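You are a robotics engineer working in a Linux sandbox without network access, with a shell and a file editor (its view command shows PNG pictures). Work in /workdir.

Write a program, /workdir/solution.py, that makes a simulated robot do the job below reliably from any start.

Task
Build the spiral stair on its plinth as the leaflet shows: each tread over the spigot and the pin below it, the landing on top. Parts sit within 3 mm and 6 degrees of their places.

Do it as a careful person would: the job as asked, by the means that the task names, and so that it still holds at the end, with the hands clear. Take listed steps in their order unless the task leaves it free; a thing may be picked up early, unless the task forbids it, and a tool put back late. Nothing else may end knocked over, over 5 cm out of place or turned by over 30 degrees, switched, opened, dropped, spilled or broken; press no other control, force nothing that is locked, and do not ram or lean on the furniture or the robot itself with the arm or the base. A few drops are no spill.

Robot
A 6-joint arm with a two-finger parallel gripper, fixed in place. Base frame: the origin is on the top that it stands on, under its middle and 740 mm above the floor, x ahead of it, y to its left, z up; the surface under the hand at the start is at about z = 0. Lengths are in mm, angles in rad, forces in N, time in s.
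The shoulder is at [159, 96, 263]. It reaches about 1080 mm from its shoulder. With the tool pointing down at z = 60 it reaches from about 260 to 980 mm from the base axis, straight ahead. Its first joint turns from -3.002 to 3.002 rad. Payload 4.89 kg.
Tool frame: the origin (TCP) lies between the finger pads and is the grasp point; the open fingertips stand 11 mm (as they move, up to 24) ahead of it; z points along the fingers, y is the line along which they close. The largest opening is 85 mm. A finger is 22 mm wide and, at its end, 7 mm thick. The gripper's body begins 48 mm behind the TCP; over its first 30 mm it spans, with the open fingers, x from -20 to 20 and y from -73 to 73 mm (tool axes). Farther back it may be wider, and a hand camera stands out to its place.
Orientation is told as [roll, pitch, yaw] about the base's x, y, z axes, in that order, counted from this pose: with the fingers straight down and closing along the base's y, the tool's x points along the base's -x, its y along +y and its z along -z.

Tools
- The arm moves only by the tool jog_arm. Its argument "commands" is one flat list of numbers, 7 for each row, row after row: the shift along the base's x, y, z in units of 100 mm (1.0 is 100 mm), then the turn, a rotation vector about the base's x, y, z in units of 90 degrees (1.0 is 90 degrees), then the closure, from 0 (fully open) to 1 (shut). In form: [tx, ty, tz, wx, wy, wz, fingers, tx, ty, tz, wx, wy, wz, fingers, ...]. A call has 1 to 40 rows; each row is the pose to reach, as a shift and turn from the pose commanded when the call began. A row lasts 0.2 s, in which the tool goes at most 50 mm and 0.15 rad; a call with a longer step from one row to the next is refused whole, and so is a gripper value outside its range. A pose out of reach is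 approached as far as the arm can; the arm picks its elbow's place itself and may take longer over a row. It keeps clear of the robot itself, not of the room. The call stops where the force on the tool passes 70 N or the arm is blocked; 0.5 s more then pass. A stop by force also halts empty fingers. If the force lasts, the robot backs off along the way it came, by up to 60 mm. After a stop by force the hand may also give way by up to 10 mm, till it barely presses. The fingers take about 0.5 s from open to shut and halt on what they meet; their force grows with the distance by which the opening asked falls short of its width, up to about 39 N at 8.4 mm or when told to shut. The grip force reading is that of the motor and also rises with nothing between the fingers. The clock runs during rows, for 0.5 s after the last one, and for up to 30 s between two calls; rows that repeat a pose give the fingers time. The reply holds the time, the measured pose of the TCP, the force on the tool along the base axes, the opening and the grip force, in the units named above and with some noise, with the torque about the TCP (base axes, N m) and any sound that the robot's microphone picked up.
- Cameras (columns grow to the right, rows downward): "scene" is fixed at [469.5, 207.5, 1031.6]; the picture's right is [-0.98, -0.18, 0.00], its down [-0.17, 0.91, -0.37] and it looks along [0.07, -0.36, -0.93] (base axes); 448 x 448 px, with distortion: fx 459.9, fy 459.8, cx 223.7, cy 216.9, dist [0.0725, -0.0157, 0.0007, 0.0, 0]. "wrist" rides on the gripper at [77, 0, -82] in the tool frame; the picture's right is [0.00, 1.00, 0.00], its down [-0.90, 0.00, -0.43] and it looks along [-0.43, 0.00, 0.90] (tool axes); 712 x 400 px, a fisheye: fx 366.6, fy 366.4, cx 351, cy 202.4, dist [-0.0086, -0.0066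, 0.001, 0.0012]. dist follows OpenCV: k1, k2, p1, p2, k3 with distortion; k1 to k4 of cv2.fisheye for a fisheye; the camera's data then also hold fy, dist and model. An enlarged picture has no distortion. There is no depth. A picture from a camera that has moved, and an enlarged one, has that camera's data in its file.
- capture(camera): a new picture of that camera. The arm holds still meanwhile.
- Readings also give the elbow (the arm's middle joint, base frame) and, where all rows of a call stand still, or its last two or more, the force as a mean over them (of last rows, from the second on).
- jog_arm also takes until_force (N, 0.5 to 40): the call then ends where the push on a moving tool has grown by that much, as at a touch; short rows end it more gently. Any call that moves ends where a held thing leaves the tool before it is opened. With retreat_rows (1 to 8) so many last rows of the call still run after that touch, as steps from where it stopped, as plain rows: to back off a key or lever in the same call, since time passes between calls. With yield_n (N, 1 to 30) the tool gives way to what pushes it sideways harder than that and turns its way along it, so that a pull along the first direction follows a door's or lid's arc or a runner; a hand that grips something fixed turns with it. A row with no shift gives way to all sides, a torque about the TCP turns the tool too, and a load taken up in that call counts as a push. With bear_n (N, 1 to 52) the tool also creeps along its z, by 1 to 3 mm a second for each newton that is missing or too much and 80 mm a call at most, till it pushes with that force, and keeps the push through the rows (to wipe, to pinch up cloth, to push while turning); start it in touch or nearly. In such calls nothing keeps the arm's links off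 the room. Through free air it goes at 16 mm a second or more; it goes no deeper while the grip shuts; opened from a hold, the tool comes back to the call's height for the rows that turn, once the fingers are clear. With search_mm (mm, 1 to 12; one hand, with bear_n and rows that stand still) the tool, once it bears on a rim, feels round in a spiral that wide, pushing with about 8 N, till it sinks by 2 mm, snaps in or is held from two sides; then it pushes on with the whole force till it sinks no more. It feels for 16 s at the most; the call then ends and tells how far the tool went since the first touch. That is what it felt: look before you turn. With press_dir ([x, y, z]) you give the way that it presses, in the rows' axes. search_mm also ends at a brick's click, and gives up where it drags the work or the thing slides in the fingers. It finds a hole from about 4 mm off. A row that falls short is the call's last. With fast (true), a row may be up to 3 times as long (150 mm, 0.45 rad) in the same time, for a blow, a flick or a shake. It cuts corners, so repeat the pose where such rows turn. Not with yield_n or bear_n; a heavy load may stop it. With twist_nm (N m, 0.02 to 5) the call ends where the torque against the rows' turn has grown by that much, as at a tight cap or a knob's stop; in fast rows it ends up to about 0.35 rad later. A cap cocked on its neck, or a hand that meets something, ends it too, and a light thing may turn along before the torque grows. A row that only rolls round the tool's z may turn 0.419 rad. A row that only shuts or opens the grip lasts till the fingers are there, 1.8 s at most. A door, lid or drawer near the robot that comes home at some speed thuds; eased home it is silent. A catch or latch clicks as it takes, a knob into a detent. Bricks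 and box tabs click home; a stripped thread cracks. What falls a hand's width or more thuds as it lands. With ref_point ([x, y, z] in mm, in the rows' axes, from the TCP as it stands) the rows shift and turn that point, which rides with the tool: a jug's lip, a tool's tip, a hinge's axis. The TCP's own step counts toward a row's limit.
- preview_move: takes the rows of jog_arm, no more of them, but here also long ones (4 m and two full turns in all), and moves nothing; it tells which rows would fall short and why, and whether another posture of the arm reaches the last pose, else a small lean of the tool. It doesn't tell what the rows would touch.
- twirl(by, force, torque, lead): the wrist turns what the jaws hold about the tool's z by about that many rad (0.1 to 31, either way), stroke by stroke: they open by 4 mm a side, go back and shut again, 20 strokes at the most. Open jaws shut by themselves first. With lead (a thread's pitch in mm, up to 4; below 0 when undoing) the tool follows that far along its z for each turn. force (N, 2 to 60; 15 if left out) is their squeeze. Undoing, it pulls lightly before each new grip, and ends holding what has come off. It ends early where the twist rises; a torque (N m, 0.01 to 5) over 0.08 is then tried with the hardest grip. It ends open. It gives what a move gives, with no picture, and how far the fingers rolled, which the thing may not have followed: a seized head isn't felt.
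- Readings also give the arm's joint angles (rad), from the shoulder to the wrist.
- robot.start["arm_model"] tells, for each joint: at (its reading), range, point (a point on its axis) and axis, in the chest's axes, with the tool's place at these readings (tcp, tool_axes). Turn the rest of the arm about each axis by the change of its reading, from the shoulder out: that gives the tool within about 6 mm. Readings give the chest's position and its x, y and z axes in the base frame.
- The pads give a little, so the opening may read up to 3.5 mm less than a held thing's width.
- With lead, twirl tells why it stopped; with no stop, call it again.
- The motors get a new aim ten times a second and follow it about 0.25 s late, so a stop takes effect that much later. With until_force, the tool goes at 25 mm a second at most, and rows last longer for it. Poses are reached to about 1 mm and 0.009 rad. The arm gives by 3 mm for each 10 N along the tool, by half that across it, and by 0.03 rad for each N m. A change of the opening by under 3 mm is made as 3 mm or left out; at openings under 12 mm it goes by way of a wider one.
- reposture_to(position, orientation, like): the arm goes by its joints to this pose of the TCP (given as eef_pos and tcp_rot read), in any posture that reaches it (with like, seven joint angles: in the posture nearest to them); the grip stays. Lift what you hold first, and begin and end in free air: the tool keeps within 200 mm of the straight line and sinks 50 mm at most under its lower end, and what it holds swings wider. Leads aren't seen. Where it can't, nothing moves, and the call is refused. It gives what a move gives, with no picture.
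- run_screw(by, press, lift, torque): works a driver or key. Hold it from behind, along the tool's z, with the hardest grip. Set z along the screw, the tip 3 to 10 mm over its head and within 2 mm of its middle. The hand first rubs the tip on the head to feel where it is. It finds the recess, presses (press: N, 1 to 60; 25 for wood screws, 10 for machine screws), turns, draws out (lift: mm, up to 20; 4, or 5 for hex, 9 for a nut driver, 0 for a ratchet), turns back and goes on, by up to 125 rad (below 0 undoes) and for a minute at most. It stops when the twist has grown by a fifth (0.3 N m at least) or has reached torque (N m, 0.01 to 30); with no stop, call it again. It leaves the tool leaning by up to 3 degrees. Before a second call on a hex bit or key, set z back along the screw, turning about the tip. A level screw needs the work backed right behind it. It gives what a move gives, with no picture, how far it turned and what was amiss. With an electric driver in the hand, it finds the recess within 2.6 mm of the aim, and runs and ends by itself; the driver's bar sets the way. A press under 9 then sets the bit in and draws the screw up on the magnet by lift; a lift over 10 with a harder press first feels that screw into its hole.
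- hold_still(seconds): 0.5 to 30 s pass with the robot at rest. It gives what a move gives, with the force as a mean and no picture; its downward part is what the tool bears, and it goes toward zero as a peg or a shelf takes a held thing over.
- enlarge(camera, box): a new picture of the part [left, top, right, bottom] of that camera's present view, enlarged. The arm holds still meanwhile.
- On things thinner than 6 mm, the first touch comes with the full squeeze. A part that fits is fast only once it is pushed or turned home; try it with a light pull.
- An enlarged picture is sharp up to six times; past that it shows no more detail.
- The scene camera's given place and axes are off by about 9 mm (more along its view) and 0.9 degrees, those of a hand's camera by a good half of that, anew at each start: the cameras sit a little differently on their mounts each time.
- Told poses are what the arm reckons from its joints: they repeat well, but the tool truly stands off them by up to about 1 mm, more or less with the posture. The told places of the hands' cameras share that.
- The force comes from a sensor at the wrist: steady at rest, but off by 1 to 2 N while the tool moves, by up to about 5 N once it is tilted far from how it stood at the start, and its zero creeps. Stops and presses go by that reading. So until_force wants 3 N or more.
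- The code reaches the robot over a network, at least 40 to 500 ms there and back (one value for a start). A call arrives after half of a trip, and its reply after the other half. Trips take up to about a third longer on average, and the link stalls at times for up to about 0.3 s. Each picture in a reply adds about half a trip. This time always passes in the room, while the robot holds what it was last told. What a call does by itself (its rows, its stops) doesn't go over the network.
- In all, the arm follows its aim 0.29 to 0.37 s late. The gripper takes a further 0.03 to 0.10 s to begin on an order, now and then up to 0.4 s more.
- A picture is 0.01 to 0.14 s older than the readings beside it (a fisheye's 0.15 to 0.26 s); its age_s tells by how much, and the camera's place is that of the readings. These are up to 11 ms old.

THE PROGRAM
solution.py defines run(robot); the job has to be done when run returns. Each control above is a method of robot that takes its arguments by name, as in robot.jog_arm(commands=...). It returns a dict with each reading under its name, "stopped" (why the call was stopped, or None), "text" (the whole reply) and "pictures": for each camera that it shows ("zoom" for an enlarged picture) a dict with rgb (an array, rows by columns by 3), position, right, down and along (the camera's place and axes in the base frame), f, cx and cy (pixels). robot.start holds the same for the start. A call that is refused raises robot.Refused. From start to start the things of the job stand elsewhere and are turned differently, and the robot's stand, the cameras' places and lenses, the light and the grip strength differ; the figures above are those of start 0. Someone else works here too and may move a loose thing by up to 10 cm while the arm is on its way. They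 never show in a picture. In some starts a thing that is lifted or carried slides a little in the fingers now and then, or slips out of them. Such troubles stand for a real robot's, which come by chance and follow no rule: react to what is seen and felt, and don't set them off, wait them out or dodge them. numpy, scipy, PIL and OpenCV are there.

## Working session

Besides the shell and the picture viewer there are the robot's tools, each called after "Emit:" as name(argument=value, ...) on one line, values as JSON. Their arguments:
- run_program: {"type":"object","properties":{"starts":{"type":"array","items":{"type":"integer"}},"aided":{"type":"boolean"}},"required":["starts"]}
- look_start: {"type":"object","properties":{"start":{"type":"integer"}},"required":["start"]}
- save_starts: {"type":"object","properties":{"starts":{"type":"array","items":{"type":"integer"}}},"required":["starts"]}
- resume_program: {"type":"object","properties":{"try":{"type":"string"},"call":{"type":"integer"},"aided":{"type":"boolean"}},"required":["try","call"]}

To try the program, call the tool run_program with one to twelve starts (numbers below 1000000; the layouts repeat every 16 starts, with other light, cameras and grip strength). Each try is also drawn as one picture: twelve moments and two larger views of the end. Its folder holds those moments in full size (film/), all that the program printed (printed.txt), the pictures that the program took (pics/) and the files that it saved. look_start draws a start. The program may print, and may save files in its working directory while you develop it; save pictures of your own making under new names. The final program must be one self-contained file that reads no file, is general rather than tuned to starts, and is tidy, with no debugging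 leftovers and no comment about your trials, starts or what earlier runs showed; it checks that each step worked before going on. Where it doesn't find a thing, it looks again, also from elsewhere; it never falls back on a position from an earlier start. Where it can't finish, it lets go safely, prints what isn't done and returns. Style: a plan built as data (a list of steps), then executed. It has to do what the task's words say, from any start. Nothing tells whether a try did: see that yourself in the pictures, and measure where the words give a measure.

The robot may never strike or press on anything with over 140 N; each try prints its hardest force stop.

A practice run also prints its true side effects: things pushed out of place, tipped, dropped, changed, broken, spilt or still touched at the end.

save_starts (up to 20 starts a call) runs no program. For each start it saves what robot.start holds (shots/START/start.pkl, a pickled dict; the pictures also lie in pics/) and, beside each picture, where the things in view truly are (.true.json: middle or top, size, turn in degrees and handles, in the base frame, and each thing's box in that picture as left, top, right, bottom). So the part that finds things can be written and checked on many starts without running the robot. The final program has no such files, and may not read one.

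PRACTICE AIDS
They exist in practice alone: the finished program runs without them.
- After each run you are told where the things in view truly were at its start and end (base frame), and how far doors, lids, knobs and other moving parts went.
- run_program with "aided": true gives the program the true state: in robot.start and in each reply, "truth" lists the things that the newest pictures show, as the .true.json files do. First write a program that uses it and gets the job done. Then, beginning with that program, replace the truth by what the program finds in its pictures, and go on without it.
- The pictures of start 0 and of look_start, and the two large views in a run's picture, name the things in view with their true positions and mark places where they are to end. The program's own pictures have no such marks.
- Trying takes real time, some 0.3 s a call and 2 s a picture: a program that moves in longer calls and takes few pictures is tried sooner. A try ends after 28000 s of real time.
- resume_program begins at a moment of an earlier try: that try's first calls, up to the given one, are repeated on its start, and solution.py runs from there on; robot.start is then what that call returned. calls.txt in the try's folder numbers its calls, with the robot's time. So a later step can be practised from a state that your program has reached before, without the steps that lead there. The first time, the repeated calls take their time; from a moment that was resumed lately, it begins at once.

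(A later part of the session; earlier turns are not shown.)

```bash
cd /workdir && ls && wc -l src/* && cat build.sh hooks.py log.sh seg.sh && cat src/p0_head.py src/p1_geometry.py src/p2_kit.py
```

```text
build.sh
common.py
dev.py
hooks.py
lay.py
log.sh
mont.py
pics
runs
seg.sh
shapefit.py
shots
solution.py
src
src_v1
start0
t1.py
t2.py
t3.py
t4.py
t5.py
t6.py
tri.py
x_drop.py
x_wrap.py
   17 src/p0_head.py
  201 src/p1_geometry.py
  111 src/p2_kit.py
  243 src/p3_pictures.py
  143 src/p4_arm.py
   69 src/p5_grips.py
  106 src/p6_bench.py
  230 src/p7_survey.py
  303 src/p8_job.py
 1423 total
#!/bin/bash
cd /workdir
python - "$@" <<'P'
import glob,sys,pickle
s='\n\n'.join(open(f).read().rstrip('\n')+'\n' for f in sorted(glob.glob('src/p*.py')))
if 'final' not in sys.argv:
    s+=open('hooks.py').read()+'\nARM_MODEL='+repr(pickle.load(open('shots/0/start.pkl','rb'))['arm_model'])+'\n'
    for f in sys.argv[1:]: s+=open(f).read()
open('solution.py','w').write(s)
P
python -c "import solution"


# ================= development hooks (not part of the final program)
import time as _time, pickle as _pickle, traceback as _tb
np.set_printoptions(precision=1,suppress=True,linewidth=200)
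_S=dict(n=0,pic=0,b=None,truth=None,t0=_time.time())
def _P(T): return f"[{T[0,3]:.1f} {T[1,3]:.1f} {T[2,3]:.1f}] yaw {np.degrees(heading(T)):.1f} lean {np.degrees(lean(T)):.1f}"
_print=print
def _log(*a):
    with open('log.txt','a') as f: _print(f"#{_S['n']}",*a,file=f)
def print(*a): _log('!!',*a); _print(f"#{_S['n']}",*a,flush=True)
_locate=locate
def locate(view,shape,places,span,*a,**k):
    t=_time.process_time(); place,share=_locate(view,shape,places,span,*a,**k); _S['pic']+=1
    im=view.rgb.copy(); _,px,_=view.visible_edges(shape,place); q=view.match(shape,place,1.0)[3]
    for (u,v),w in zip(px,q): cv2.circle(im,(int(round(u*16)),int(round(v*16))),14,(0,255,255) if w>.15 else (255,0,255),-1,cv2.LINE_AA,4)
    cv2.imwrite(f"fit{_S['pic']:03d}.jpg",im[...,::-1])
    v=copy.copy(view); v._gradients={}
    _pickle.dump(dict(view={k:x for k,x in v.__dict__.items() if k not in('blockers','rgb')},jpg=cv2.imencode('.jpg',view.rgb,[cv2.IMWRITE_JPEG_QUALITY,97,cv2.IMWRITE_JPEG_SAMPLING_FACTOR,cv2.IMWRITE_JPEG_SAMPLING_FACTOR_444])[1],blockers=[(s.name,p) for s,p in view.blockers],width=_S['b'].arm.width,level=len(_S['b'].built),shape=shape.name,places=places[:200],span=span,place=place,a=a,k=k),open(f"fit{_S['pic']:03d}.pkl",'wb'))
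    _log(f"  fit{_S['pic']:03d} {shape.name} share {share:.2f} n {len(px)} {_P(place)} moved {norm(place[:3,3]-places[len(places)//2][:3,3]):.1f} cpu {_time.process_time()-t:.1f}")
    return place,share
class _Spy:
    def __init__(s,r): s._r=r; s.start=r.start; s.Refused=r.Refused
    def __getattr__(s,name):
        def call(**k):
            r=getattr(s._r,name)(**k); _S['n']+=1
            if name=='preview_move' and 'short' in r['text']: _log('  preview:',r['text'][r['text'].find('('):][:130])
            if name=='jog_arm':
                extra=[l for l in r['text'].split('\n') if l.split(':')[0] not in('clock','eef_pos','tcp_rot','ft_force','mean force','wrist_torque','grip_width','finger_force','joint angles','elbow','chest position','chest axes',"joints allow a turn about the tool's z of")]
                if extra or 'until_force' in k: _log('  jog',r['clock'],r['eef_pos'],'F',r['ft_force'],'w',r['grip_width'],[e[:110] for e in extra])
            if r.get('truth'):
                now={(t['name'],tuple(t['centre']),t['yaw'],t['tilt']) for t in r['truth']}
                new=now-(_S['truth'] or set()); _S['truth']=now|(_S['truth'] or set())
                if new and not (_S['b'] and _S['b'].held): _log('  TRUE',[x for x in new if 'blank' not in x[0]])
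            return r
        return call
def _wrap(cls,name):
    f=getattr(cls,name)
    def g(self,*a,**k):
        _S['b']=self; t=_time.process_time()
        r=f(self,*a,**k); x=''
        if name=='calibrate': x=f"{self.correction[:3,3]} {np.degrees(turn_vector(self.correction[:3,:3]))} plinth {_P(self.stair.place)} leaflet {_P(self.leaflet.place@pose(None,[96.5,0,0]))}"
        if name=='measure_held':
            d=self.grip.tool@self.held.place; x=f"off {d[:3,3]} {np.degrees(turn_vector(d[:3,:3]))} w {self.arm.width}"
        if name=='approach': x=f"{_P(r[0].place)} grip w{r[1].width} cost {r[1].cost:.1f} {_P(r[1].tool)}"
        if name=='measure_seat': x=_P(self.next_seat())
        if name=='find_parts' and _time.process_time()-t<.05: return r
        _log(name,x,f"cpu {_time.process_time()-t:.1f}"); return r
    setattr(cls,name,g)
for _n in 'find_plinth calibrate find_parts approach pick park measure_seat measure_held set_on_stair check_stair'.split(): _wrap(Builder,_n)
PLAN=[Step(n,getattr(Builder,f.__name__),a,k) for n,f,a,k in PLAN]
_run=run
def run(robot):
    if 'arm_model' not in robot.start: robot.start['arm_model']=ARM_MODEL
    for c in('wrist','scene'):
        if c not in robot.start['pictures']: robot.start['pictures'][c]=robot.capture(camera=c)['pictures'][c]
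    try: _run(_Spy(robot))
    finally: print(f"END built {len(_S['b'].built)} calls {_S['n']} real {_time.time()-_S['t0']:.0f} cpu {_time.process_time():.0f}")
#!/bin/bash
# log.sh START [filter-out regex]
d=$(ls -d /workdir/runs/*_start$1 /workdir/runs/*_start$1_* 2>/dev/null| sort | tail -1); echo $d; sed 's/^  *END/END/' $d/log.txt | grep -Ev "${2:-zzzz}" | cut -c1-${3:-220}
#!/bin/bash
/workdir/log.sh $1 "${4:-preview}" ${5:-190} | awk -v a=$2 -v b=$3 '{n=substr($1,2)+0; if(n>=a&&n<=b)print}'; echo
"""Builds the model spiral stair: five treads and the landing, each over the spigot and the pin below it.

Things are found by colour, then measured by fitting their shapes to the edges in enlarged pictures.
Lengths are in mm and angles in rad; a pose is a 4 x 4 matrix, in the base frame unless said otherwise.
"""
import copy
from collections import namedtuple
from contextlib import suppress
from functools import cached_property, lru_cache
from itertools import combinations, islice, product

import cv2
import numpy as np
from numpy.linalg import norm
from scipy.optimize import least_squares
from scipy.spatial import ConvexHull
from scipy.spatial.transform import Rotation
# ---------------------------------------------------------------- poses

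UP = np.array([0.0, 0.0, 1.0])
LEVEL = np.array([1.0, 1.0, 0.0])            # a factor that takes the height out of a vector
FINGERS_DOWN = np.diag([-1.0, 1.0, -1.0])


def pose(rotation=None, position=(0.0, 0.0, 0.0)):
    matrix = np.eye(4)
    if rotation is not None:
        matrix[:3, :3] = rotation
    matrix[:3, 3] = position
    return matrix


def cross(a, b):
    return np.array([a[1] * b[2] - a[2] * b[1], a[2] * b[0] - a[0] * b[2], a[0] * b[1] - a[1] * b[0]])


def frame(x_axis, y_axis, position):
    return pose(np.array([x_axis, y_axis, cross(x_axis, y_axis)]).T, position)


def turn(vector):
    return cv2.Rodrigues(np.asarray(vector, float))[0]


def turn_vector(rotation):
    return Rotation.from_matrix(rotation).as_rotvec()


def about_z(angle):
    return turn(UP * angle)


def inverse(matrix):
    return pose(matrix[:3, :3].T, -matrix[:3, :3].T @ matrix[:3, 3])


def apply(matrix, points):
    return np.asarray(points, float) @ matrix[:3, :3].T + matrix[:3, 3]


def shifted(matrix, offset):
    return pose(matrix[:3, :3], matrix[:3, 3] + offset)


def nudged(matrix, change):
    """The pose shifted by change[:3] and turned about its own origin by change[3:]."""
    return pose(turn(change[3:]) @ matrix[:3, :3], matrix[:3, 3] + change[:3])


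def swung(matrix, centre, angle):
    """The pose turned about the vertical through the centre."""
    return pose(about_z(angle), centre) @ shifted(matrix, -centre)


def heading(matrix):
    return np.arctan2(matrix[1, 0], matrix[0, 0])


def levelled(matrix):
    return pose(about_z(heading(matrix)), matrix[:3, 3])


def lean(matrix):
    return np.arccos(np.clip(matrix[2, 2], -1.0, 1.0))


def difference(first, second):
    """Distance and angle between two poses."""
    return norm(first[:3, 3] - second[:3, 3]), norm(turn_vector(first[:3, :3] @ second[:3, :3].T))


def alike(first, second, distance, angle):
    return bool(np.less(difference(first, second), (distance, angle)).all())


def unit(vectors):
    return vectors / np.maximum(norm(vectors, axis=-1, keepdims=True), 1e-9)


def wrap(angle):
    return (angle + np.pi) % (2 * np.pi) - np.pi


def polar(radius, angle, height=0.0):
    radius, angle, height = np.broadcast_arrays(radius, angle, height)
    return np.stack([radius * np.cos(angle), radius * np.sin(angle), height], -1)


def box_corners(xs, ys, zs):
    return np.array([[x, y, z] for x in xs for y in ys for z in zs], float)


# ---------------------------------------------------------------- shapes

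class Shape:
    """A rigid thing as a set of convex solids, with the edges that a camera may see of it."""

    def __init__(self, name):
        self.name = name
        self.solids = []                     # bounding planes, and centre and radius of a ball around
        self.wire = np.zeros((0, 3))         # points along the solids' edges
        self.creases = np.zeros((0, 6))      # point, direction
        self.flanks = np.zeros((0, 5))       # point on an upright axis, radius, slope

    def add_wire(self, points):
        wire = np.vstack([self.wire, points])
        self.wire = wire[np.unique((wire / 3).round(), axis=0, return_index=True)[1]]
        self.low, self.high = wire.min(0), wire.max(0)
        self.middle = (self.low + self.high) / 2
        self.radius = norm(wire - self.middle, axis=1).max()
        return self

    def solid(self, corners):
        hull, centre = ConvexHull(corners), corners.mean(0)
        self.solids.append((np.unique(hull.equations.round(5), axis=0), centre, norm(corners - centre, axis=1).max()))
        pairs = {tuple(sorted(pair)) for face in hull.simplices for pair in combinations(face, 2)}
        return self.add_wire(np.vstack([corners] + [
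            np.linspace(corners[a], corners[b], int(norm(corners[a] - corners[b]) / 4) + 2) for a, b in pairs]))

    def join(self, other, place):
        """Adds another shape, which stands upright at the pose."""
        rotation, back = place[:3, :3], inverse(place)
        self.solids += [(planes @ back, apply(place, centre), radius) for planes, centre, radius in other.solids]
        creases = np.c_[apply(place, other.creases[:, :3]), other.creases[:, 3:] @ rotation.T]
        self.creases = np.vstack([self.creases, creases])
        self.flanks = np.vstack([self.flanks, np.c_[apply(place, other.flanks[:, :3]), other.flanks[:, 3:]]])
        return self.add_wire(apply(place, other.wire))

    def crease(self, start, end, spacing=2.0):
        count = max(1, round(norm(end - start) / spacing))
        points = start + np.outer((np.arange(count) + 0.5) / count, end - start)
        self.creases = np.vstack([self.creases, np.c_[points, np.tile(unit(end - start), (count, 1))]])
        return self

    def slab(self, outline, low, high, spacing=2.0):
        for level in (low, high):
            for start, end in zip(outline, np.roll(outline, -1, 0)):
                self.crease(start + UP * level, end + UP * level, spacing)
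        return self.solid(np.vstack([outline + UP * low, outline + UP * high]))

    def ring(self, centre, radius, spacing=1.5):
        angles = np.linspace(0, 2 * np.pi, max(10, round(2 * np.pi * radius / spacing)), endpoint=False)
        self.creases = np.vstack([self.creases, np.c_[centre + polar(radius, angles), polar(1.0, angles + np.pi / 2)]])
        return self

    def turned(self, centre, profile, rims=(), spacing=1.5):
        """A turned piece from its (radius, height) profile; rims lists the profile's sharp corners."""
        around = np.linspace(0, 2 * np.pi, 16, endpoint=False)
        for (r0, z0), (r1, z1) in zip(profile, profile[1:]):
            count = max(1, round((z1 - z0) / spacing))
            part = (np.arange(count) + 0.5) / count
            axis = centre + np.outer(z0 + part * (z1 - z0), UP)
            slope = np.full(count, (r1 - r0) / (z1 - z0))
            self.flanks = np.vstack([self.flanks, np.c_[axis, r0 + part * (r1 - r0), slope]])
        for radius, height in (profile[i] for i in rims):
            self.ring(centre + UP * height, radius, spacing)
        return self.solid(np.vstack([centre + polar(r, around, z) for r, z in profile]))

    def edges(self, eye):
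        """Points and directions of the creases and of the outlines as seen from the eye."""
        axis, radius, slope = self.flanks[:, :3], self.flanks[:, 3], self.flanks[:, 4]
        sight = eye - axis
        cosine = (radius + slope * sight[:, 2]) / np.maximum(norm(sight[:, :2], axis=1), 1e-6)
        found = [self.creases]
        for side in (-1, 1):
            angle = np.arctan2(sight[:, 1], sight[:, 0]) + side * np.arccos(np.clip(cosine, -1, 1))
            outline = np.c_[axis + polar(radius, angle), unit(polar(slope, angle, 1.0))]
            found.append(outline[abs(cosine) < 0.95])
        found = np.vstack(found)
        return found[:, :3], found[:, 3:]

    def hides(self, points, eye, margin):
        """Which points lie behind or inside the shape, grown by the margin."""
        hidden = np.zeros(len(points), bool)
        sights = unit(points - eye)
        for planes, centre, radius in self.solids:
            aside = norm(centre - eye) ** 2 - (sights @ (centre - eye)) ** 2
            near = ~hidden & (aside < (radius + 2) ** 2)
            start = points[near] @ planes[:, :3].T + planes[:, 3] - margin
            rate = (eye - points[near]) @ planes[:, :3].T + 1e-9
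            enter = np.where(rate < 0, -start / rate, 0.0).max(1, initial=0.0)
            leave = np.where(rate > 0, -start / rate, 1.0).min(1, initial=1.0)
            hidden[near] = enter < leave
        return hidden

    def holds(self, points, margin):
        """Whether any of the points lies in the shape, grown by the margin."""
        points = points[((points > self.low - margin - 1) & (points < self.high + margin + 1)).all(1)]
        return len(points) > 0 and any(((points @ planes[:, :3].T + planes[:, 3]).max(1) < margin).any()
                                       for planes, _, _ in self.solids)


def clash(first, first_place, second, second_place, margin):
    """Whether two shapes come nearer to each other than the margin."""
    between = inverse(first_place) @ second_place
    if norm(apply(between, second.middle) - first.middle) > first.radius + second.radius + margin:
        return False
    return first.holds(apply(between, second.wire), margin) or second.holds(apply(inverse(between), first.wire), margin)
# ---------------------------------------------------------------- the kit and the hand

RISE = 24.0                                  # height of a hub
PIN_RADIUS = 72.0                            # pins and feet stand this far from the stair's axis
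STEP_ANGLE = np.radians(45.0)                # from a tread's foot to its pin
PLINTH_TOP = 22.0
PLINTH_PIN_ANGLE = np.radians(-2.5)
SPIGOT_HEIGHT = 12.0
BOARD_TOP = 8.0                              # the parts are laid out on boards, or lie beside them
AXIS = np.zeros(3)


def add_spigot_and_pin(shape, level, pin_angle):
    shape.turned(AXIS, [(5.9, level), (5.9, level + 8.7), (3.8, level + SPIGOT_HEIGHT)], (0, 2), 1.2)
    return shape.turned(polar(PIN_RADIUS, pin_angle), [(2.9, level), (2.9, level + 5.2), (1.2, level + 7.8)], (0, 2), 1.0)


def stair_part(name, last_angle, balusters):
    """Hub, plate, foot and balusters. The origin is under the hub; angles are in degrees here."""
    shape = Shape(name).turned(AXIS, [(14.85, 0.0), (14.85, RISE)], (0, 1))
    rim = polar(86.0, np.radians(np.linspace(-29.0, last_angle, 9)))
    shape.face = np.vstack([polar(13.3, np.radians(-58.3)), rim, polar(13.3, np.radians(last_angle + 29.3))])
    shape.slab(shape.face, 18.0, 23.7)
    foot = polar(PIN_RADIUS, -STEP_ANGLE / 2)
    shape.turned(foot, [(6.7, 0.0), (6.7, 18.0)], (0,)).ring(foot, 3.4).ring(AXIS, 6.4)
    for post in polar(PIN_RADIUS, np.radians(balusters)):
        shape.turned(post, [(2.3, 23.7), (2.3, 68.0)], (0,))
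        shape.turned(post, [(2.3, 68.0), (3.6, 71.0), (2.0, 75.0)], (2,), 1.0)
    return shape


def make_tread():
    return add_spigot_and_pin(stair_part("tread", 29.0, [-22.5]), RISE, STEP_ANGLE / 2)


def make_landing():
    shape = stair_part("landing", 64.0, [-22.5, 17.75, 58.0])
    shape.turned(AXIS, [(6.8, RISE), (6.8, 68.2), (3.8, 72.0)], (0,))
    shape.turned(AXIS, [(3.8, 72.0), (7.5, 79.2), (3.1, 87.0)], (2,))
    rail = polar(PIN_RADIUS, np.radians(np.linspace(-22.5, 58.0, 5)), 66.0)
    for ends in zip(rail, rail[1:]):
        shape.solid(np.vstack([end + box_corners((-2, 2), (-2, 2), (-2, 2)) for end in ends]))
    return shape


def make_plinth():
    shape = Shape("plinth")
    shape.face = polar(88.9 * np.sqrt(2), np.radians([45, 135, 225, 315]))
    shape.slab(shape.face, 7.8, PLINTH_TOP - 0.8, 4.0).solid(box_corners((-88, 88), (-88, 88), (0, 7)))
    shape.turned(polar(PIN_RADIUS, PLINTH_PIN_ANGLE), [(8.2, PLINTH_TOP - 1), (8.2, PLINTH_TOP + 0.1)], (1,), 0.7)
    return add_spigot_and_pin(shape, PLINTH_TOP, PLINTH_PIN_ANGLE)


TREAD, LANDING, PLINTH = make_tread(), make_landing(), make_plinth()
STAIRWELL = Shape("room for the stair").turned(AXIS, [(90.0, PLINTH_TOP), (90.0, 300.0)])
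# The leaflet stands on a sloping card; its origin is the middle of the lower edge, with x pointing backward.
LEAFLET_SLOPE = np.array([193.0, 0.0, 265.0])
LEAFLET = Shape("leaflet").solid(np.vstack([box_corners((0, 193), (-210, 210), (0,)),
                                            box_corners((193,), (-210, 210), (265,))]))
WALL_BEHIND_LEAFLET = 200.0                  # from the leaflet's lower edge
POST = np.array([-45.0, -185.0, 0.0])        # stands on the robot's own base plate
STAND = (Shape("robot's stand").solid(box_corners((-110, 138), (-238, 110), (68, 100)))
         .solid(POST + box_corners((-50, 50), (-45, 45), (100, 600)))
         .turned(np.array([60.0, 0.0, 0.0]), [(76, 100), (62, 340)]))
WRIST = Shape("wrist").solid(box_corners((-145, 50), (-190, 45), (-50, 50)))
FOREARM = Shape("forearm").solid(box_corners((0, 390), (-45, 55), (-45, 45)))


def seat(level):
    """The place of the stair's part number `level`, from 0, in the plinth's axes."""
    return pose(about_z(PLINTH_PIN_ANGLE + (level + 0.5) * STEP_ANGLE), UP * (PLINTH_TOP + level * RISE))


@lru_cache(maxsize=None)
def stances(shape):
    """How a part may be turned when it rests: upright, on either side, upside down."""
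    tips = [(0, 0), (90, -109), (90, 144), (170, 18)] if shape is LANDING else [(0, 0), (90, -109), (90, 109), (133, 109)]
    return [turn(polar(angle, toward + np.pi / 2)) for angle, toward in np.radians(tips)]


def resting(shape, rotation, spot, height):
    """The pose of a part that is turned so and rests at that height, with its middle over the spot."""
    return pose(rotation, (spot - rotation @ shape.middle) * LEVEL + UP * (height - (shape.wire @ rotation[2]).min()))


def fingertip(opening):
    """How far the fingertips stand ahead of the TCP."""
    return np.interp(opening, [0, 17, 34, 51, 68, 85], [24.0, 24.5, 23.5, 21.0, 17.0, 11.0])


@lru_cache(maxsize=None)
def finger_shape(opening):
    """Pads, fingers and their links, in tool axes."""
    shape, inner, tip = Shape("fingers"), opening / 2, fingertip(opening)
    outer = 62 + opening / 8
    pieces = [(11, [(inner, tip), (inner + 7, tip), (inner + 8, tip - 38), (inner, tip - 38)]),
              (14, [(inner + 3, tip - 20), (inner + 12, tip - 20), (inner + 28, tip - 46), (inner + 3, tip - 50)]),
              (20, [(inner + 2, tip - 40), (inner + 28, tip - 46), (outer, -58), (outer, -80), (10, -80), (10, -60)])]
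    for side, (half_width, outline) in product((-1, 1), pieces):
        shape.solid(np.array([[x, side * y, z] for x in (-half_width, half_width) for y, z in outline], float))
    return shape


@lru_cache(maxsize=None)
def hand_shape(opening):
    """The gripper with its camera and the arm's last link, in tool axes."""
    shape = Shape("hand").join(finger_shape(opening), np.eye(4))
    shape.solid(box_corners((-20, 20), (-40, 40), (-80, -48)))
    shape.solid(box_corners((-58, 60), (-18, 18), (-130, -84)))
    shape.solid(box_corners((60, 100), (-14, 14), (-115, -77)))
    return shape.turned(AXIS, [(52, -300), (52, -190), (39, -76)])
```

```bash
cd /workdir && cat src/p3_pictures.py
```

```text
# ---------------------------------------------------------------- pictures

class View:
    """A picture with its camera. `told` is the camera's pose as reported, `camera` the corrected one."""

    def __init__(self, picture, correction=np.eye(4)):
        self.rgb = np.asarray(picture["rgb"])
        axes = np.column_stack([picture["right"], picture["down"], picture["along"]])
        self.told = pose(Rotation.from_matrix(axes).as_matrix(), picture["position"])
        self.camera = self.told @ correction
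        self.focal = float(picture["f"])
        self.centre = np.array([picture["cx"], picture["cy"]], float)
        self.lens = picture.get("model")
        self.distortion = picture.get("dist")
        self.blockers = []                   # (shape, pose) of things that stand in the way
        self._gradients = {}

    def pixels(self, local):
        """Pixels of points given in the camera's own axes."""
        if self.lens == "fisheye":
            radius = np.maximum(norm(local[..., :2], axis=-1, keepdims=True), 1e-9)
            angle = np.arctan2(radius, local[..., 2:])
            bend = np.polyval([*self.distortion[3::-1], 1.0], np.minimum(angle, 1.3) ** 2)
            return self.centre + self.focal * local[..., :2] * angle * bend / radius
        flat = local[..., :2] / np.maximum(local[..., 2:], 1.0)
        if self.lens == "radial":
            square = np.minimum((flat ** 2).sum(-1, keepdims=True), 1.0)
            flat = flat * (1 + self.distortion[0] * square + self.distortion[1] * square ** 2)
        return self.centre + self.focal * flat

    def project(self, points):
        return self.pixels(apply(inverse(self.camera), points))

    def frames(self, pixels, border=4):
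        return ((pixels > border) & (pixels < np.array(self.rgb.shape[1::-1]) - 1 - border)).all(-1)

    def shows(self, points):
        seen = self.frames(self.project(points))
        for shape, place in self.blockers:
            back = inverse(place)
            seen[seen] = ~shape.hides(apply(back, points[seen]), apply(back, self.camera[:3, 3]), 1.0)
        return seen

    def gradients(self, blur):
        """Gradients of brightness and of two colour ratios, alike in light and shade."""
        if blur not in self._gradients:
            logs = np.log(cv2.GaussianBlur(self.rgb.astype(np.float32), (0, 0), blur) + 14.0)
            mixed = cv2.transform(logs, np.array([[0.33, 0.33, 0.33], [2.0, -2.0, 0.0], [0.0, 1.5, -1.5]]))
            self._gradients[blur] = [cv2.Sobel(mixed, cv2.CV_32F, *way, scale=blur / 8) for way in ((1, 0), (0, 1))]
        return self._gradients[blur]

    def visible_edges(self, shape, place):
        """The shape's visible edge points (own axes), their pixels and the edges' normals there."""
        eye = apply(inverse(place), self.camera[:3, 3])
        points, directions = shape.edges(eye)
        seen = self.shows(apply(place, points))
        seen[seen] = ~shape.hides(points[seen], eye, -0.15)
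        points, directions = points[seen], directions[seen]
        pixels = self.project(apply(place, points))
        along = unit(self.project(apply(place, points + 0.1 * directions)) - pixels)
        return points, pixels, along[:, ::-1] * [1, -1]

    def match(self, shape, place, reach):
        """Pairs each visible edge point with the likeliest edge in the picture within `reach` pixels."""
        points, pixels, normals = self.visible_edges(shape, place)
        if not len(points):
            return points, pixels, normals, np.zeros(0)
        blur = 1.0 if reach < 10 else 1.8
        offsets = np.arange(-np.ceil(reach) - 1, np.ceil(reach) + 2)
        spots = pixels[:, None] + offsets[:, None] * normals[:, None]
        by_x, by_y = (sample(image, spots) for image in self.gradients(blur))
        nx, ny = normals.T[:, :, None, None]
        across, along = norm(by_x * nx + by_y * ny, axis=2), norm(by_y * nx - by_x * ny, axis=2)
        before, here, after = across[:, :-2], across[:, 1:-1], across[:, 2:]
        strength = np.maximum(here - 2.0 * along[:, 1:-1] - 0.012, 0.0) * (here >= before) * (here > after)
        quality = strength / (strength + 0.03)
        best = (quality * np.exp(-0.7 * (offsets[1:-1] / reach) ** 2)).argmax(1)
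        at = np.arange(len(points)), best
        fine = 0.5 * (after[at] - before[at]) / np.maximum(2 * here[at] - before[at] - after[at], 1e-6)
        found = pixels + (offsets[1:-1][best] + np.clip(fine, -0.5, 0.5))[:, None] * normals
        return points, found, normals, quality[at]

    def support(self, shape, place):
        """The share of the shape's visible edges that the picture bears out, and their number."""
        quality = self.match(shape, place, 1.0)[3]
        return (np.minimum(quality / 0.3, 1.0).mean() if len(quality) else 0.0), len(quality)


def sample(image, spots):
    return cv2.remap(image, np.clip(spots, -9999, 9999).astype(np.float32), None, cv2.INTER_LINEAR)


def fit_edges(layout, spread, reaches):
    """Least-squares fit of a few numbers to the edges in some views.

    layout(numbers) gives (view, shape, pose) triples; `spread` is how far from zero each number is expected.
    """
    spread = np.asarray(spread, float)
    numbers = np.zeros(len(spread))
    for reach in reaches:
        matches = [view.match(shape, place, reach) for view, shape, place in layout(numbers * spread)]
        quality = np.concatenate([match[3] for match in matches])

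        def misses(trial):
            return np.concatenate([((view.project(apply(place, points)) - found) * normals).sum(1)
                                   for (view, _, place), (points, found, normals, _)
                                   in zip(layout(trial * spread), matches)])

        miss = misses(numbers)
        slopes = np.column_stack([(misses(numbers + step) - miss) * 100 for step in np.eye(len(spread)) / 100])
        change = np.zeros(len(spread))
        for scale in np.maximum(reach * np.array([0.6, 0.4, 0.3, 0.2, 0.2]), 0.6):
            weights = quality / (1 + ((miss + slopes @ change) / scale) ** 2) ** 2 / (3 * scale) ** 2
            change = -np.linalg.solve(slopes.T * weights @ slopes + np.eye(len(spread)),
                                      slopes.T @ (weights * miss) + numbers)
        numbers += change
    return numbers * spread


def refine(view, shape, place, spread=(5, 5, 5, 0.1, 0.1, 0.1), reach=4.0):
    """The pose near `place` that fits the picture best; its edges may start up to `reach` mm off."""
    per_mm = view.focal / norm(apply(place, shape.middle) - view.camera[:3, 3])
    reaches = np.geomspace(max(reach * per_mm, 3.0), 2.0, 7)
    return nudged(place, fit_edges(lambda change: [(view, shape, nudged(place, change))], spread, reaches))


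def search(view, shape, places, span):
    """Slides the shape's edges over the picture by up to `span` mm, from each pose. Best poses first."""
    distance = apply(inverse(view.camera) @ places[0], shape.middle)[2]
    cell = max(1, round(1.5 * view.focal / distance))
    steps = int(span * view.focal / distance / cell) + 1
    by_x, by_y = view.gradients(1.8)
    xx, xy, yy = (by_x ** 2).sum(2), (by_x * by_y).sum(2), (by_y ** 2).sum(2)
    across = [np.sqrt(abs(xx * c * c + 2 * xy * c * s + yy * s * s))
              for c, s, _ in polar(1.0, np.arange(12) * np.pi / 12).tolist()]
    responses = []
    for way in range(12):
        strength = np.maximum(across[way] - 1.5 * across[way - 6] - 0.015, 0.0)
        pooled = cv2.dilate(strength / (strength + 0.06), np.ones((cell + 1 | 1,) * 2))[::cell, ::cell]
        responses.append(np.pad(cv2.GaussianBlur(pooled, (0, 0), 0.8), steps + 1))
    windows = np.lib.stride_tricks.sliding_window_view(np.array(responses), (2 * steps + 1,) * 2, (1, 2))
    results = []
    for place in places:
        _, pixels, normals = view.visible_edges(shape, place)
        ways = np.round(np.arctan2(normals[:, 1], normals[:, 0]) * 12 / np.pi).astype(int) % 12
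        columns, rows = np.round(pixels / cell).astype(int).T + 1
        scores = windows[ways, rows, columns].sum(0) / (len(pixels) + 60)
        shift = (np.array(np.unravel_index(scores.argmax(), scores.shape))[::-1] - steps) * cell
        middle = apply(place, shape.middle)
        sight = middle + view.camera[:3, :2] @ shift * distance / view.focal - view.camera[:3, 3]
        level = np.clip((middle[2] - view.camera[2, 3]) / min(sight[2], -1.0), 0.85, 1.15)
        results.append((scores.max(), shifted(place, view.camera[:3, 3] + level * sight - middle)))
    return [place for _, place in sorted(results, key=lambda result: -result[0])]


def locate(view, shape, places, span, tries=3, spread=(5, 5, 5, 0.1, 0.1, 0.1)):
    """The best fitting pose from the given guesses, and the share of its edges that the picture bears out."""
    best = places[0], 0.0
    for place in search(view, shape, places, span)[:tries]:
        for _ in range(2):
            place = refine(view, shape, place, spread)
            share, count = view.support(shape, place)
            if count >= 60 and share > best[1]:
                best = place, share
            if not 0.3 < share < 0.8:
                break
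        if best[1] >= 0.8:
            break
    return best


def spun(shape, place, angles):
    """The pose turned about the vertical through the shape's middle by each of the angles."""
    return [swung(place, apply(place, shape.middle), angle) for angle in angles]


CELL, MAP_HEIGHT = 5.0, 21.0                 # a map of the bench, at about the height of the plates
BENCH_MAP = np.dstack([*np.meshgrid(*[np.arange(-1150, 1150, CELL)] * 2), np.full((460, 460), MAP_HEIGHT)])


def colour_map(view, weights):
    """A mix of the logarithms of red, green and blue on the map, and which cells are in the picture."""
    pixels = view.project(BENCH_MAP)
    logs = np.log(cv2.GaussianBlur(view.rgb.astype(np.float32), (0, 0), 0.8) + 6.0)
    return sample(logs @ np.float32(weights), pixels), view.frames(pixels, 1)


def patches(view):
    """Spots where something of a part's size, and not yet known, is yellower than its ground. Clearest first."""
    yellow, framed = colour_map(view, (0.6, 0.4, -1.0))
    yellow = cv2.GaussianBlur(np.where(framed, yellow, np.median(yellow[framed])), (0, 0), 0.8)
    relief = cv2.morphologyEx(yellow, cv2.MORPH_TOPHAT, cv2.getStructuringElement(cv2.MORPH_ELLIPSE, (21, 21)))
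    raised = framed & (relief > 0.12)
    raised[raised] = view.shows(BENCH_MAP[raised])
    scores = cv2.GaussianBlur(np.tanh(relief / 0.5) * raised, (0, 0), 3.2)
    peaks = (scores == cv2.dilate(scores, np.ones((11, 11)))) & (scores > 0.22)
    return list(BENCH_MAP[peaks][np.argsort(-scores[peaks])])


def plinth_sighting(view):
    """How clearly a square of the plinth's size is redder than what is around it, and its pose."""
    red, framed = colour_map(view, (1.0, -1.0, 0.0))
    half, best = int(PLINTH.radius / CELL) + 5, (0.0, np.eye(4))
    for angle in np.radians(np.arange(0, 90, 5)):
        inside = np.zeros((2 * half + 1,) * 2, np.float32)
        corners = (PLINTH.face @ about_z(angle).T)[:, :2] / CELL * 0.95 + half
        cv2.fillPoly(inside, [np.round(corners * 16).astype(np.int32)], 1.0, shift=4)
        means, variance, seen = [], 0.004, 1.0
        for area in (inside, cv2.dilate(inside, np.ones((7, 7))) - inside):
            share, first, second = (cv2.filter2D(framed * red ** power, -1, area / area.sum()) for power in range(3))
            share = np.maximum(share, 0.05)
            means.append(first / share)
            variance, seen = variance + abs(second / share - means[-1] ** 2), seen * share
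        scores = (means[0] - means[1]) / np.sqrt(variance) * seen
        if scores.max() > best[0]:
            best = scores.max(), pose(about_z(angle), BENCH_MAP.reshape(-1, 3)[scores.argmax()] * LEVEL)
    return best


def leaflet_pose(views, plinth):
    """The pose near the plinth at which the leaflet's outline best parts white from what is darker."""
    ups, sides = np.linspace(0.08, 0.92, 6), np.linspace(-185, 185, 8)
    whites = [np.log(cv2.medianBlur(np.ascontiguousarray(view.rgb.min(2)), 3) + np.float32(8)) for view in views]

    def outline(inset):
        spots = [(up, side * (210 - inset)) for up in ups for side in (-1, 1)]
        spots += [(up, side) for up in (inset / 328, 1 - inset / 328) for side in sides]
        return np.array([up * LEAFLET_SLOPE + [0, side, 0] for up, side in spots])

    def best_near(origin, degrees, backs, asides, inset):
        offsets, best = box_corners(backs, asides, (0,))[:, None], (-np.inf, None)
        for angle in np.radians(degrees):
            facing, scores = origin @ pose(about_z(angle)), 0.0
            for view, white in zip(views, whites):
                inside, outside = (view.project(apply(facing, offsets + outline(way * inset))) for way in (1, -1))
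                contrast = np.clip(sample(white, inside) - sample(white, outside) - 0.25, -0.3, 0.5)
                scores = scores + (contrast * view.frames(inside, 1) * view.frames(outside, 1)).sum(1)
            if scores.max() > best[0]:
                best = scores.max(), facing @ pose(None, offsets[scores.argmax(), 0])
        return best[1]

    rough = best_near(plinth, np.arange(0, 360, 3), np.arange(50, 340, 10), np.arange(-204, 205, 12), 13)
    return best_near(rough, np.arange(-6, 6.1, 0.75), np.arange(-18, 19, 3), np.arange(-36, 37, 3), 6)
```

```bash
cd /workdir && cat src/p4_arm.py src/p5_grips.py src/p6_bench.py
```

```text
# ---------------------------------------------------------------- the arm

FULL_OPENING = 85.0
ROWS_IN_A_CALL = 28
SPIN_LIMIT = 2.97                            # of the last joint
ELBOW_SPAN = (158.0, 808.0)                  # usable distances from the shoulder to the forearm's end
ELBOW_REAR = -105.0                          # the elbow stays over the stand, as a wall may be right behind it
POST_ROOM = 98.0                             # kept between the stand's post and the middle of the arm's links


class Setback(Exception):
    """A step did not work as meant."""


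def line(start, end, step):
    """Poses along the straight way and the shortest turn, without the first."""
    change = np.r_[end[:3, 3] - start[:3, 3], turn_vector(end[:3, :3] @ start[:3, :3].T)]
    count = int(max(norm(change[:3]) / step, norm(change[3:]) / 0.1)) + 1
    return [nudged(start, change * (k + 1) / count) for k in range(count)]


class Arm:
    """Moves the tool through poses, and knows which of them the arm reaches in its elbow-up posture."""

    def __init__(self, robot):
        self.robot = robot
        self.read(robot.start)
        self.commanded = self.tool
        self.opening = float(np.clip(self.width, 0.0, FULL_OPENING))
        model = robot.start["arm_model"]
        points, axes = np.array(model["point"]), np.array(model["axis"])
        flat = points - np.outer(points @ axes[1], axes[1])
        wrist = points[5] + axes[5] * ((points[6] - points[5]) @ axes[5])
        self.shoulder = points[0] + robot.start["chest position"]
        self.upper_length, self.fore_length = norm(flat[3] - flat[1]), norm(flat[4] - flat[3])
        self.upper_offset, self.wrist_offset = (points[[1, 5]] - points[0]) @ axes[1]
        self.wrist_link, self.hand_length = norm(wrist - points[5]), norm(model["tcp"] - wrist)

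    def read(self, reply):
        self.tool = pose(Rotation.from_euler("xyz", reply["tcp_rot"]).as_matrix() @ FINGERS_DOWN, reply["eef_pos"])
        self.width = reply["grip_width"]
        return reply

    def outward(self, point):
        return (point - self.shoulder) * LEVEL

    def wrist(self, position, pointing):
        """The wrist's centre, with x along the last link but one and y along the elbow's axis."""
        centre = position - self.hand_length * pointing
        x, y, _ = centre - self.shoulder
        bearing = np.arctan2(y, x) - np.arcsin(min(1.0, self.wrist_offset / np.hypot(x, y)))
        side = np.array([-np.sin(bearing), np.cos(bearing), 0.0])
        return frame(unit(cross(pointing, side)), side, centre)

    def forearm(self, wrist):
        """The forearm's end, with x toward the elbow and y along the elbow's axis."""
        side, end = wrist[:3, 1], apply(wrist, [-self.wrist_link, -self.wrist_offset, 0.0])
        span = norm(end - self.shoulder)
        cosine = (span ** 2 + self.fore_length ** 2 - self.upper_length ** 2) / (2 * span * self.fore_length)
        return frame(turn(side * np.arccos(np.clip(cosine, -1, 1))) @ (self.shoulder - end) / span, side, end)

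    def spin(self, tool):
        """The last joint's angle at a pose of the tool."""
        link = self.wrist(tool[:3, 3], tool[:3, 2])[:3, 0]
        return np.arctan2(link @ tool[:3, 1], -link @ tool[:3, 0])

    def tool_at(self, position, pointing, spin):
        link = self.wrist(position, pointing)[:3, 0]
        return frame(-link, cross(link, pointing), position) @ pose(about_z(spin))

    def reaches(self, tool):
        wrist = self.wrist(tool[:3, 3], tool[:3, 2])
        link, side, forearm = wrist[:3, 0], wrist[:3, 1], self.forearm(wrist)
        ahead, back, end = cross(side, UP), forearm[:3, 0], forearm[:3, 3] - self.shoulder
        if not ELBOW_SPAN[0] < norm(end) < ELBOW_SPAN[1] or end @ ahead < 30 or abs(side @ tool[:3, 2]) > 0.86:
            return False
        elbow = forearm[:3, 3] + self.fore_length * back
        links = np.array([elbow, elbow, (elbow + self.shoulder) / 2]) + np.outer([0, 1, 1], self.upper_offset * side)
        if (elbow - self.shoulder) @ ahead < 0 and links[:, 0].min() < ELBOW_REAR:
            return False
        pitch = np.arctan2(-back @ ahead, -back[2]) % (2 * np.pi) + np.arctan2(link[2], link @ ahead)
        return (norm((links - POST) * LEVEL, axis=1).min() > POST_ROOM and 0.3 < pitch < 4.3
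                and abs(np.arctan2(ahead[1], ahead[0])) < 2.9 and abs(self.spin(tool)) < SPIN_LIMIT)

    def swing(self, start, end, step):
        """Poses along a straight way on which the last joint turns evenly, so never through its end."""
        first, last = (np.r_[tool[:3, 3], tool[:3, 2], self.spin(tool)] for tool in (start, end))
        count = int(norm(end[:3, 3] - start[:3, 3]) / step) + 1
        while True:
            path = [self.tool_at(mix[:3], unit(mix[3:6]), mix[6]) for mix in np.linspace(first, last, count + 1)]
            widest = max(difference(a, b)[1] for a, b in zip(path, path[1:]))
            if widest < 0.135 or count > 150:
                return path[1:]
            count = min(int(count * widest / 0.13) + 1, 151)

    def rows(self, path):
        """The path as the rows of a move, with turns counted on past half a circle."""
        rows, rotation = [], np.zeros(3)
        for tool in path:
            short = turn_vector(tool[:3, :3] @ self.commanded[:3, :3].T)
            long = short - 2 * np.pi * unit(short)
            rotation = long if norm(long - rotation) < norm(short - rotation) else short
            rows += [*(tool - self.commanded)[:3, 3] / 100, *rotation / (np.pi / 2), 1 - self.opening / FULL_OPENING]
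        return [float(number) for number in rows]

    def allows(self, path):
        """Asks the robot whether it can follow the path."""
        picked = path[::-1][::len(path) // 39 + 1][::-1]
        try:
            return "fall short" not in self.robot.preview_move(commands=self.rows(picked))["text"]
        except self.robot.Refused:
            return False

    def jog(self, path, **options):
        """One call's worth of a move. Returns why it did not get to the end, if so."""
        for rows in (path, path[-1:] * 3):
            reply = self.read(self.robot.jog_arm(commands=self.rows(rows), **options))
            self.commanded = path[-1]
            if reply["stopped"] or "out of reach" in reply["text"]:
                break
            if alike(self.tool, self.commanded, 7.0, 0.04):
                return None
        self.commanded = self.tool
        return reply["stopped"] or "the arm fell short"

    def follow(self, path, **options):
        """Moves through the poses and lets the arm settle. Returns why it stopped early, if it did."""
        path = path if options else path + path[-1:]
        pieces = (path[first:first + ROWS_IN_A_CALL] for first in range(0, len(path), ROWS_IN_A_CALL))
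        return next(filter(None, (self.jog(piece, **options) for piece in pieces)), None)

    def move(self, path, **options):
        reason = self.follow(path, **options)
        if reason:
            raise Setback(reason)

    def slide(self, goal, step=20.0, **options):
        """Goes straight from the commanded pose to the goal, or as far as it gets."""
        return self.follow(line(self.commanded, goal, step), **options)

    def set_opening(self, opening):
        self.opening = opening
        self.follow([self.commanded] * 2)
# ---------------------------------------------------------------- grips

APPROACH = 85.0                              # length of the straight way into and out of a grip
MOST_LEAN = np.radians(58.0)                 # of the tool near the bench
MOST_ROCK = np.radians(33.0)                 # a part let go at this tilt still rocks onto its base

# A round piece on a part's axis: its width, the height at which it is taken, how far past the axis the
# fingertips may go, its cost, and whether it is held firmly enough to set the part on the stair.
Handle = namedtuple("Handle", "width height depths cost firm")
HUB = Handle(30, 15.0, (9.0, 5.5), 1.0, True)
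HUB_END = Handle(30, 6.0, (9.0, 5.5, 3.0), 3.0, False)
SPIGOT = Handle(12, 30.0, (7.0, 4.8, 3.3, 2.0), 4.0, False)
NEWEL = Handle(14, 47.0, (18.0, 8.0, 4.0), 0.0, True)
SWIVELS = (-8, 8, -172, 172, *range(-165, 181, 15))
PITCHES = (0, *(side * pitch for pitch in (8, 16, 24, 32, 40, 50, 60, 75, 90, 105, 120, 135, 150) for side in (-1, 1)))


class Grip:
    """A way to hold a part across a handle, with the tool swivelled about it and pitched (in degrees)."""

    def __init__(self, shape, handle, swivel, pitch):
        self.shape, self.handle, self.width, self.opening = shape, handle, handle.width, handle.width + 16
        self.rotation = about_z(np.radians(swivel + 180)) @ FINGERS_DOWN @ turn([0, np.radians(pitch), 0])
        askew = abs(swivel - (15 if shape is LANDING else 0))
        self.cost = handle.cost + min(askew / 60, 0.6 + askew / 300)
        self.firm = handle.firm and askew <= 45 and abs(pitch) <= 32     # and the part is in the camera's view
        self.tool = self.tool_for(handle.depths[1], 0.0)                 # in the part's axes

    def tool_for(self, depth, aside):
        return pose(self.rotation, UP * self.handle.height - self.rotation @ [aside, 0, fingertip(self.width) - depth])

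    @cached_property
    def variants(self):
        """The grip with the handle at those places on the pads at which the hand meets no more of the part."""
        off_plate = 3.0 * self.rotation[0, 0] if self.handle is HUB else 0.0
        asides = sorted((0.0, -3.0, 3.0, -6.0, 6.0, -8.5, 8.5), key=lambda aside: abs(aside - off_plate))
        found = []
        for rank, depth in enumerate(self.handle.depths):
            for aside in islice((aside for aside in asides if self.fits(self.tool_for(depth, aside))), 2):
                found.append(copy.copy(self))
                found[-1].tool = self.tool_for(depth, aside)
                found[-1].cost += 0.8 * rank + (aside - off_plate) ** 2 / 60
        return sorted(found, key=lambda grip: grip.cost)

    def fits(self, tool):
        ways = [(self.width + 2, 0.0, 1.0)] + [(self.opening, back, 0.6) for back in (0, 10, 20, 35, 50, 65)]
        return not any(clash(self.shape, np.eye(4), hand_shape(opening), backed(tool, back), margin)
                       for opening, back, margin in ways)


@lru_cache(maxsize=None)
def grips(shape):
    handles = (NEWEL if shape is LANDING else SPIGOT, HUB, HUB_END)
    return [Grip(shape, *choice) for choice in product(handles, SWIVELS, PITCHES)]


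def backed(tool, distance):
    return shifted(tool, -distance * tool[:3, 2])


def slant(pointing):
    """A direction's angle from straight down."""
    return np.arccos(np.clip(-pointing[2], -1.0, 1.0))


def as_set_down(stance, pointing):
    """A part's stance, tilted as far as needed for a tool that points so in the part's axes."""
    pointing = stance @ pointing
    return turn(unit(cross(pointing, -UP)) * max(slant(pointing) - MOST_LEAN, 0.0)) @ stance
# ---------------------------------------------------------------- the bench

SURE = 0.55                                  # share of a thing's edges that a picture must bear out
CERTAIN = 0.72                               # at this share no better fit is looked for
KIT = [TREAD] * 5 + [LANDING]


class Part:
    def __init__(self, shape, place):
        self.shape, self.place = shape, place

    def middle(self):
        return apply(self.place, self.shape.middle)

    def wire(self):
        return apply(self.place, self.shape.wire)

    def carried_by(self, place):
        return Part(self.shape, place @ self.place)


class Bench:
    """What is known of the things on the bench, and the ways to move among them."""

    def __init__(self, robot):
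        self.robot, self.arm = robot, Arm(robot)
        self.stand = Part(STAND, np.eye(4))
        self.leaflet = None
        self.stair = None                    # the plinth with what is built on it, as one part
        self.built = []                      # parts on the stair, placed in the plinth's axes
        self.loose = []
        self.held = None                     # placed in the tool's axes
        self.grip = None

    def things(self, but=()):
        return [thing for thing in (self.stair, self.leaflet, self.stand, *self.loose) if thing and thing not in but]

    def clear(self, body, margin, but=(), floor=0.0):
        """Whether a body keeps the margin to the bench, the wall and the things."""
        points = body.wire()
        if points[:, 2].min() < floor + margin:
            return False
        if self.leaflet and apply(inverse(self.leaflet.place), points)[:, 0].max() > WALL_BEHIND_LEAFLET:
            return False
        rooms = {LEAFLET: margin + 12.0, STAND: min(margin, 4.0)}
        return not any(clash(thing.shape, thing.place, body.shape, body.place, rooms.get(thing.shape, margin))
                       for thing in self.things(but))

    def free(self, tool, opening, margin, but=(), floor=0.0):
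        """Whether hand, wrist and forearm are clear at a pose of the tool."""
        wrist = self.arm.wrist(tool[:3, 3], tool[:3, 2])
        return (self.clear(Part(hand_shape(round(opening)), tool), margin, but, floor)
                and self.clear(Part(WRIST, wrist), 10.0, [self.stand])
                and self.clear(Part(FOREARM, self.arm.forearm(wrist)), 10.0, [self.stand]))

    def passable(self, tool, margin):
        """Whether the arm is clear at the pose, with what it holds."""
        if self.held:
            return self.clear(self.held.carried_by(tool), margin) and self.free(tool, self.grip.width, margin)
        return self.free(tool, max(self.arm.opening, self.arm.width), margin)

    def aloft(self, tool, height):
        """A pose over the given one, shifted toward the middle of the arm's range as far as needed."""
        position = np.array([*tool[:2, 3], max(tool[2, 3], height)])
        outward = self.arm.outward(position)
        for shift in np.arange(0, 300, 15) * np.sign(550 - norm(outward)):
            raised = self.arm.tool_at(position + shift * unit(outward), tool[:3, 2], self.arm.spin(tool))
            if self.arm.reaches(raised):
                break
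        return raised

    def ways(self, start, goal):
        """Lists of poses to pass through: up, across and down, ever higher; at last first round the base."""
        arm, top = self.arm, max(start[2, 3], goal[2, 3])
        for height in top + np.array([0, 50, 110, 190]):
            first, last = self.aloft(start, height), self.aloft(goal, height)
            outward = arm.outward((first + last)[:3, 3] / 2)
            middle = arm.shoulder * LEVEL + unit(outward) * np.clip(norm(outward), 450, 700) + UP * height
            yield [first, last]
            yield [first, arm.tool_at(middle, -UP, (arm.spin(start) + arm.spin(goal)) / 2), last]
        sense = np.sign(cross(arm.outward(start[:3, 3]), arm.outward(goal[:3, 3]))[2])
        arc = [swung(start, arm.shoulder, sense * angle) for angle in np.arange(0.04, 0.6, 0.04)]
        yield [*arc, self.aloft(arc[-1], top), self.aloft(goal, top)]

    def route(self, goal, then=()):
        """A free way from here to the goal that the robot can follow, along with the poses after it; or None."""
        arm, start = self.arm, self.arm.commanded
        if not (arm.reaches(goal) and self.passable(goal, 2.0)):
            return None
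        for way in self.ways(start, goal):
            corners, path = [start, *way, goal], []
            for here, there in zip(corners, corners[1:]):
                path += arm.swing(here, there, 30.0) + [there]
            between = [tool for tool in path if not alike(tool, start, 25.0, 0.25)]
            margins = [2.0 if alike(tool, start, 65, 0.3) or alike(tool, goal, 65, 0.3) else 10.0 for tool in between]
            if (all(map(arm.reaches, between)) and all(map(self.passable, between, margins))
                    and arm.allows(path + list(then))):
                return path
        return None

    def go(self, goals):
        """Goes to the first of the poses that can be reached. False if there is none."""
        path = next(filter(None, map(self.route, goals)), None)
        if path:
            self.arm.move(path)
        return path is not None
```

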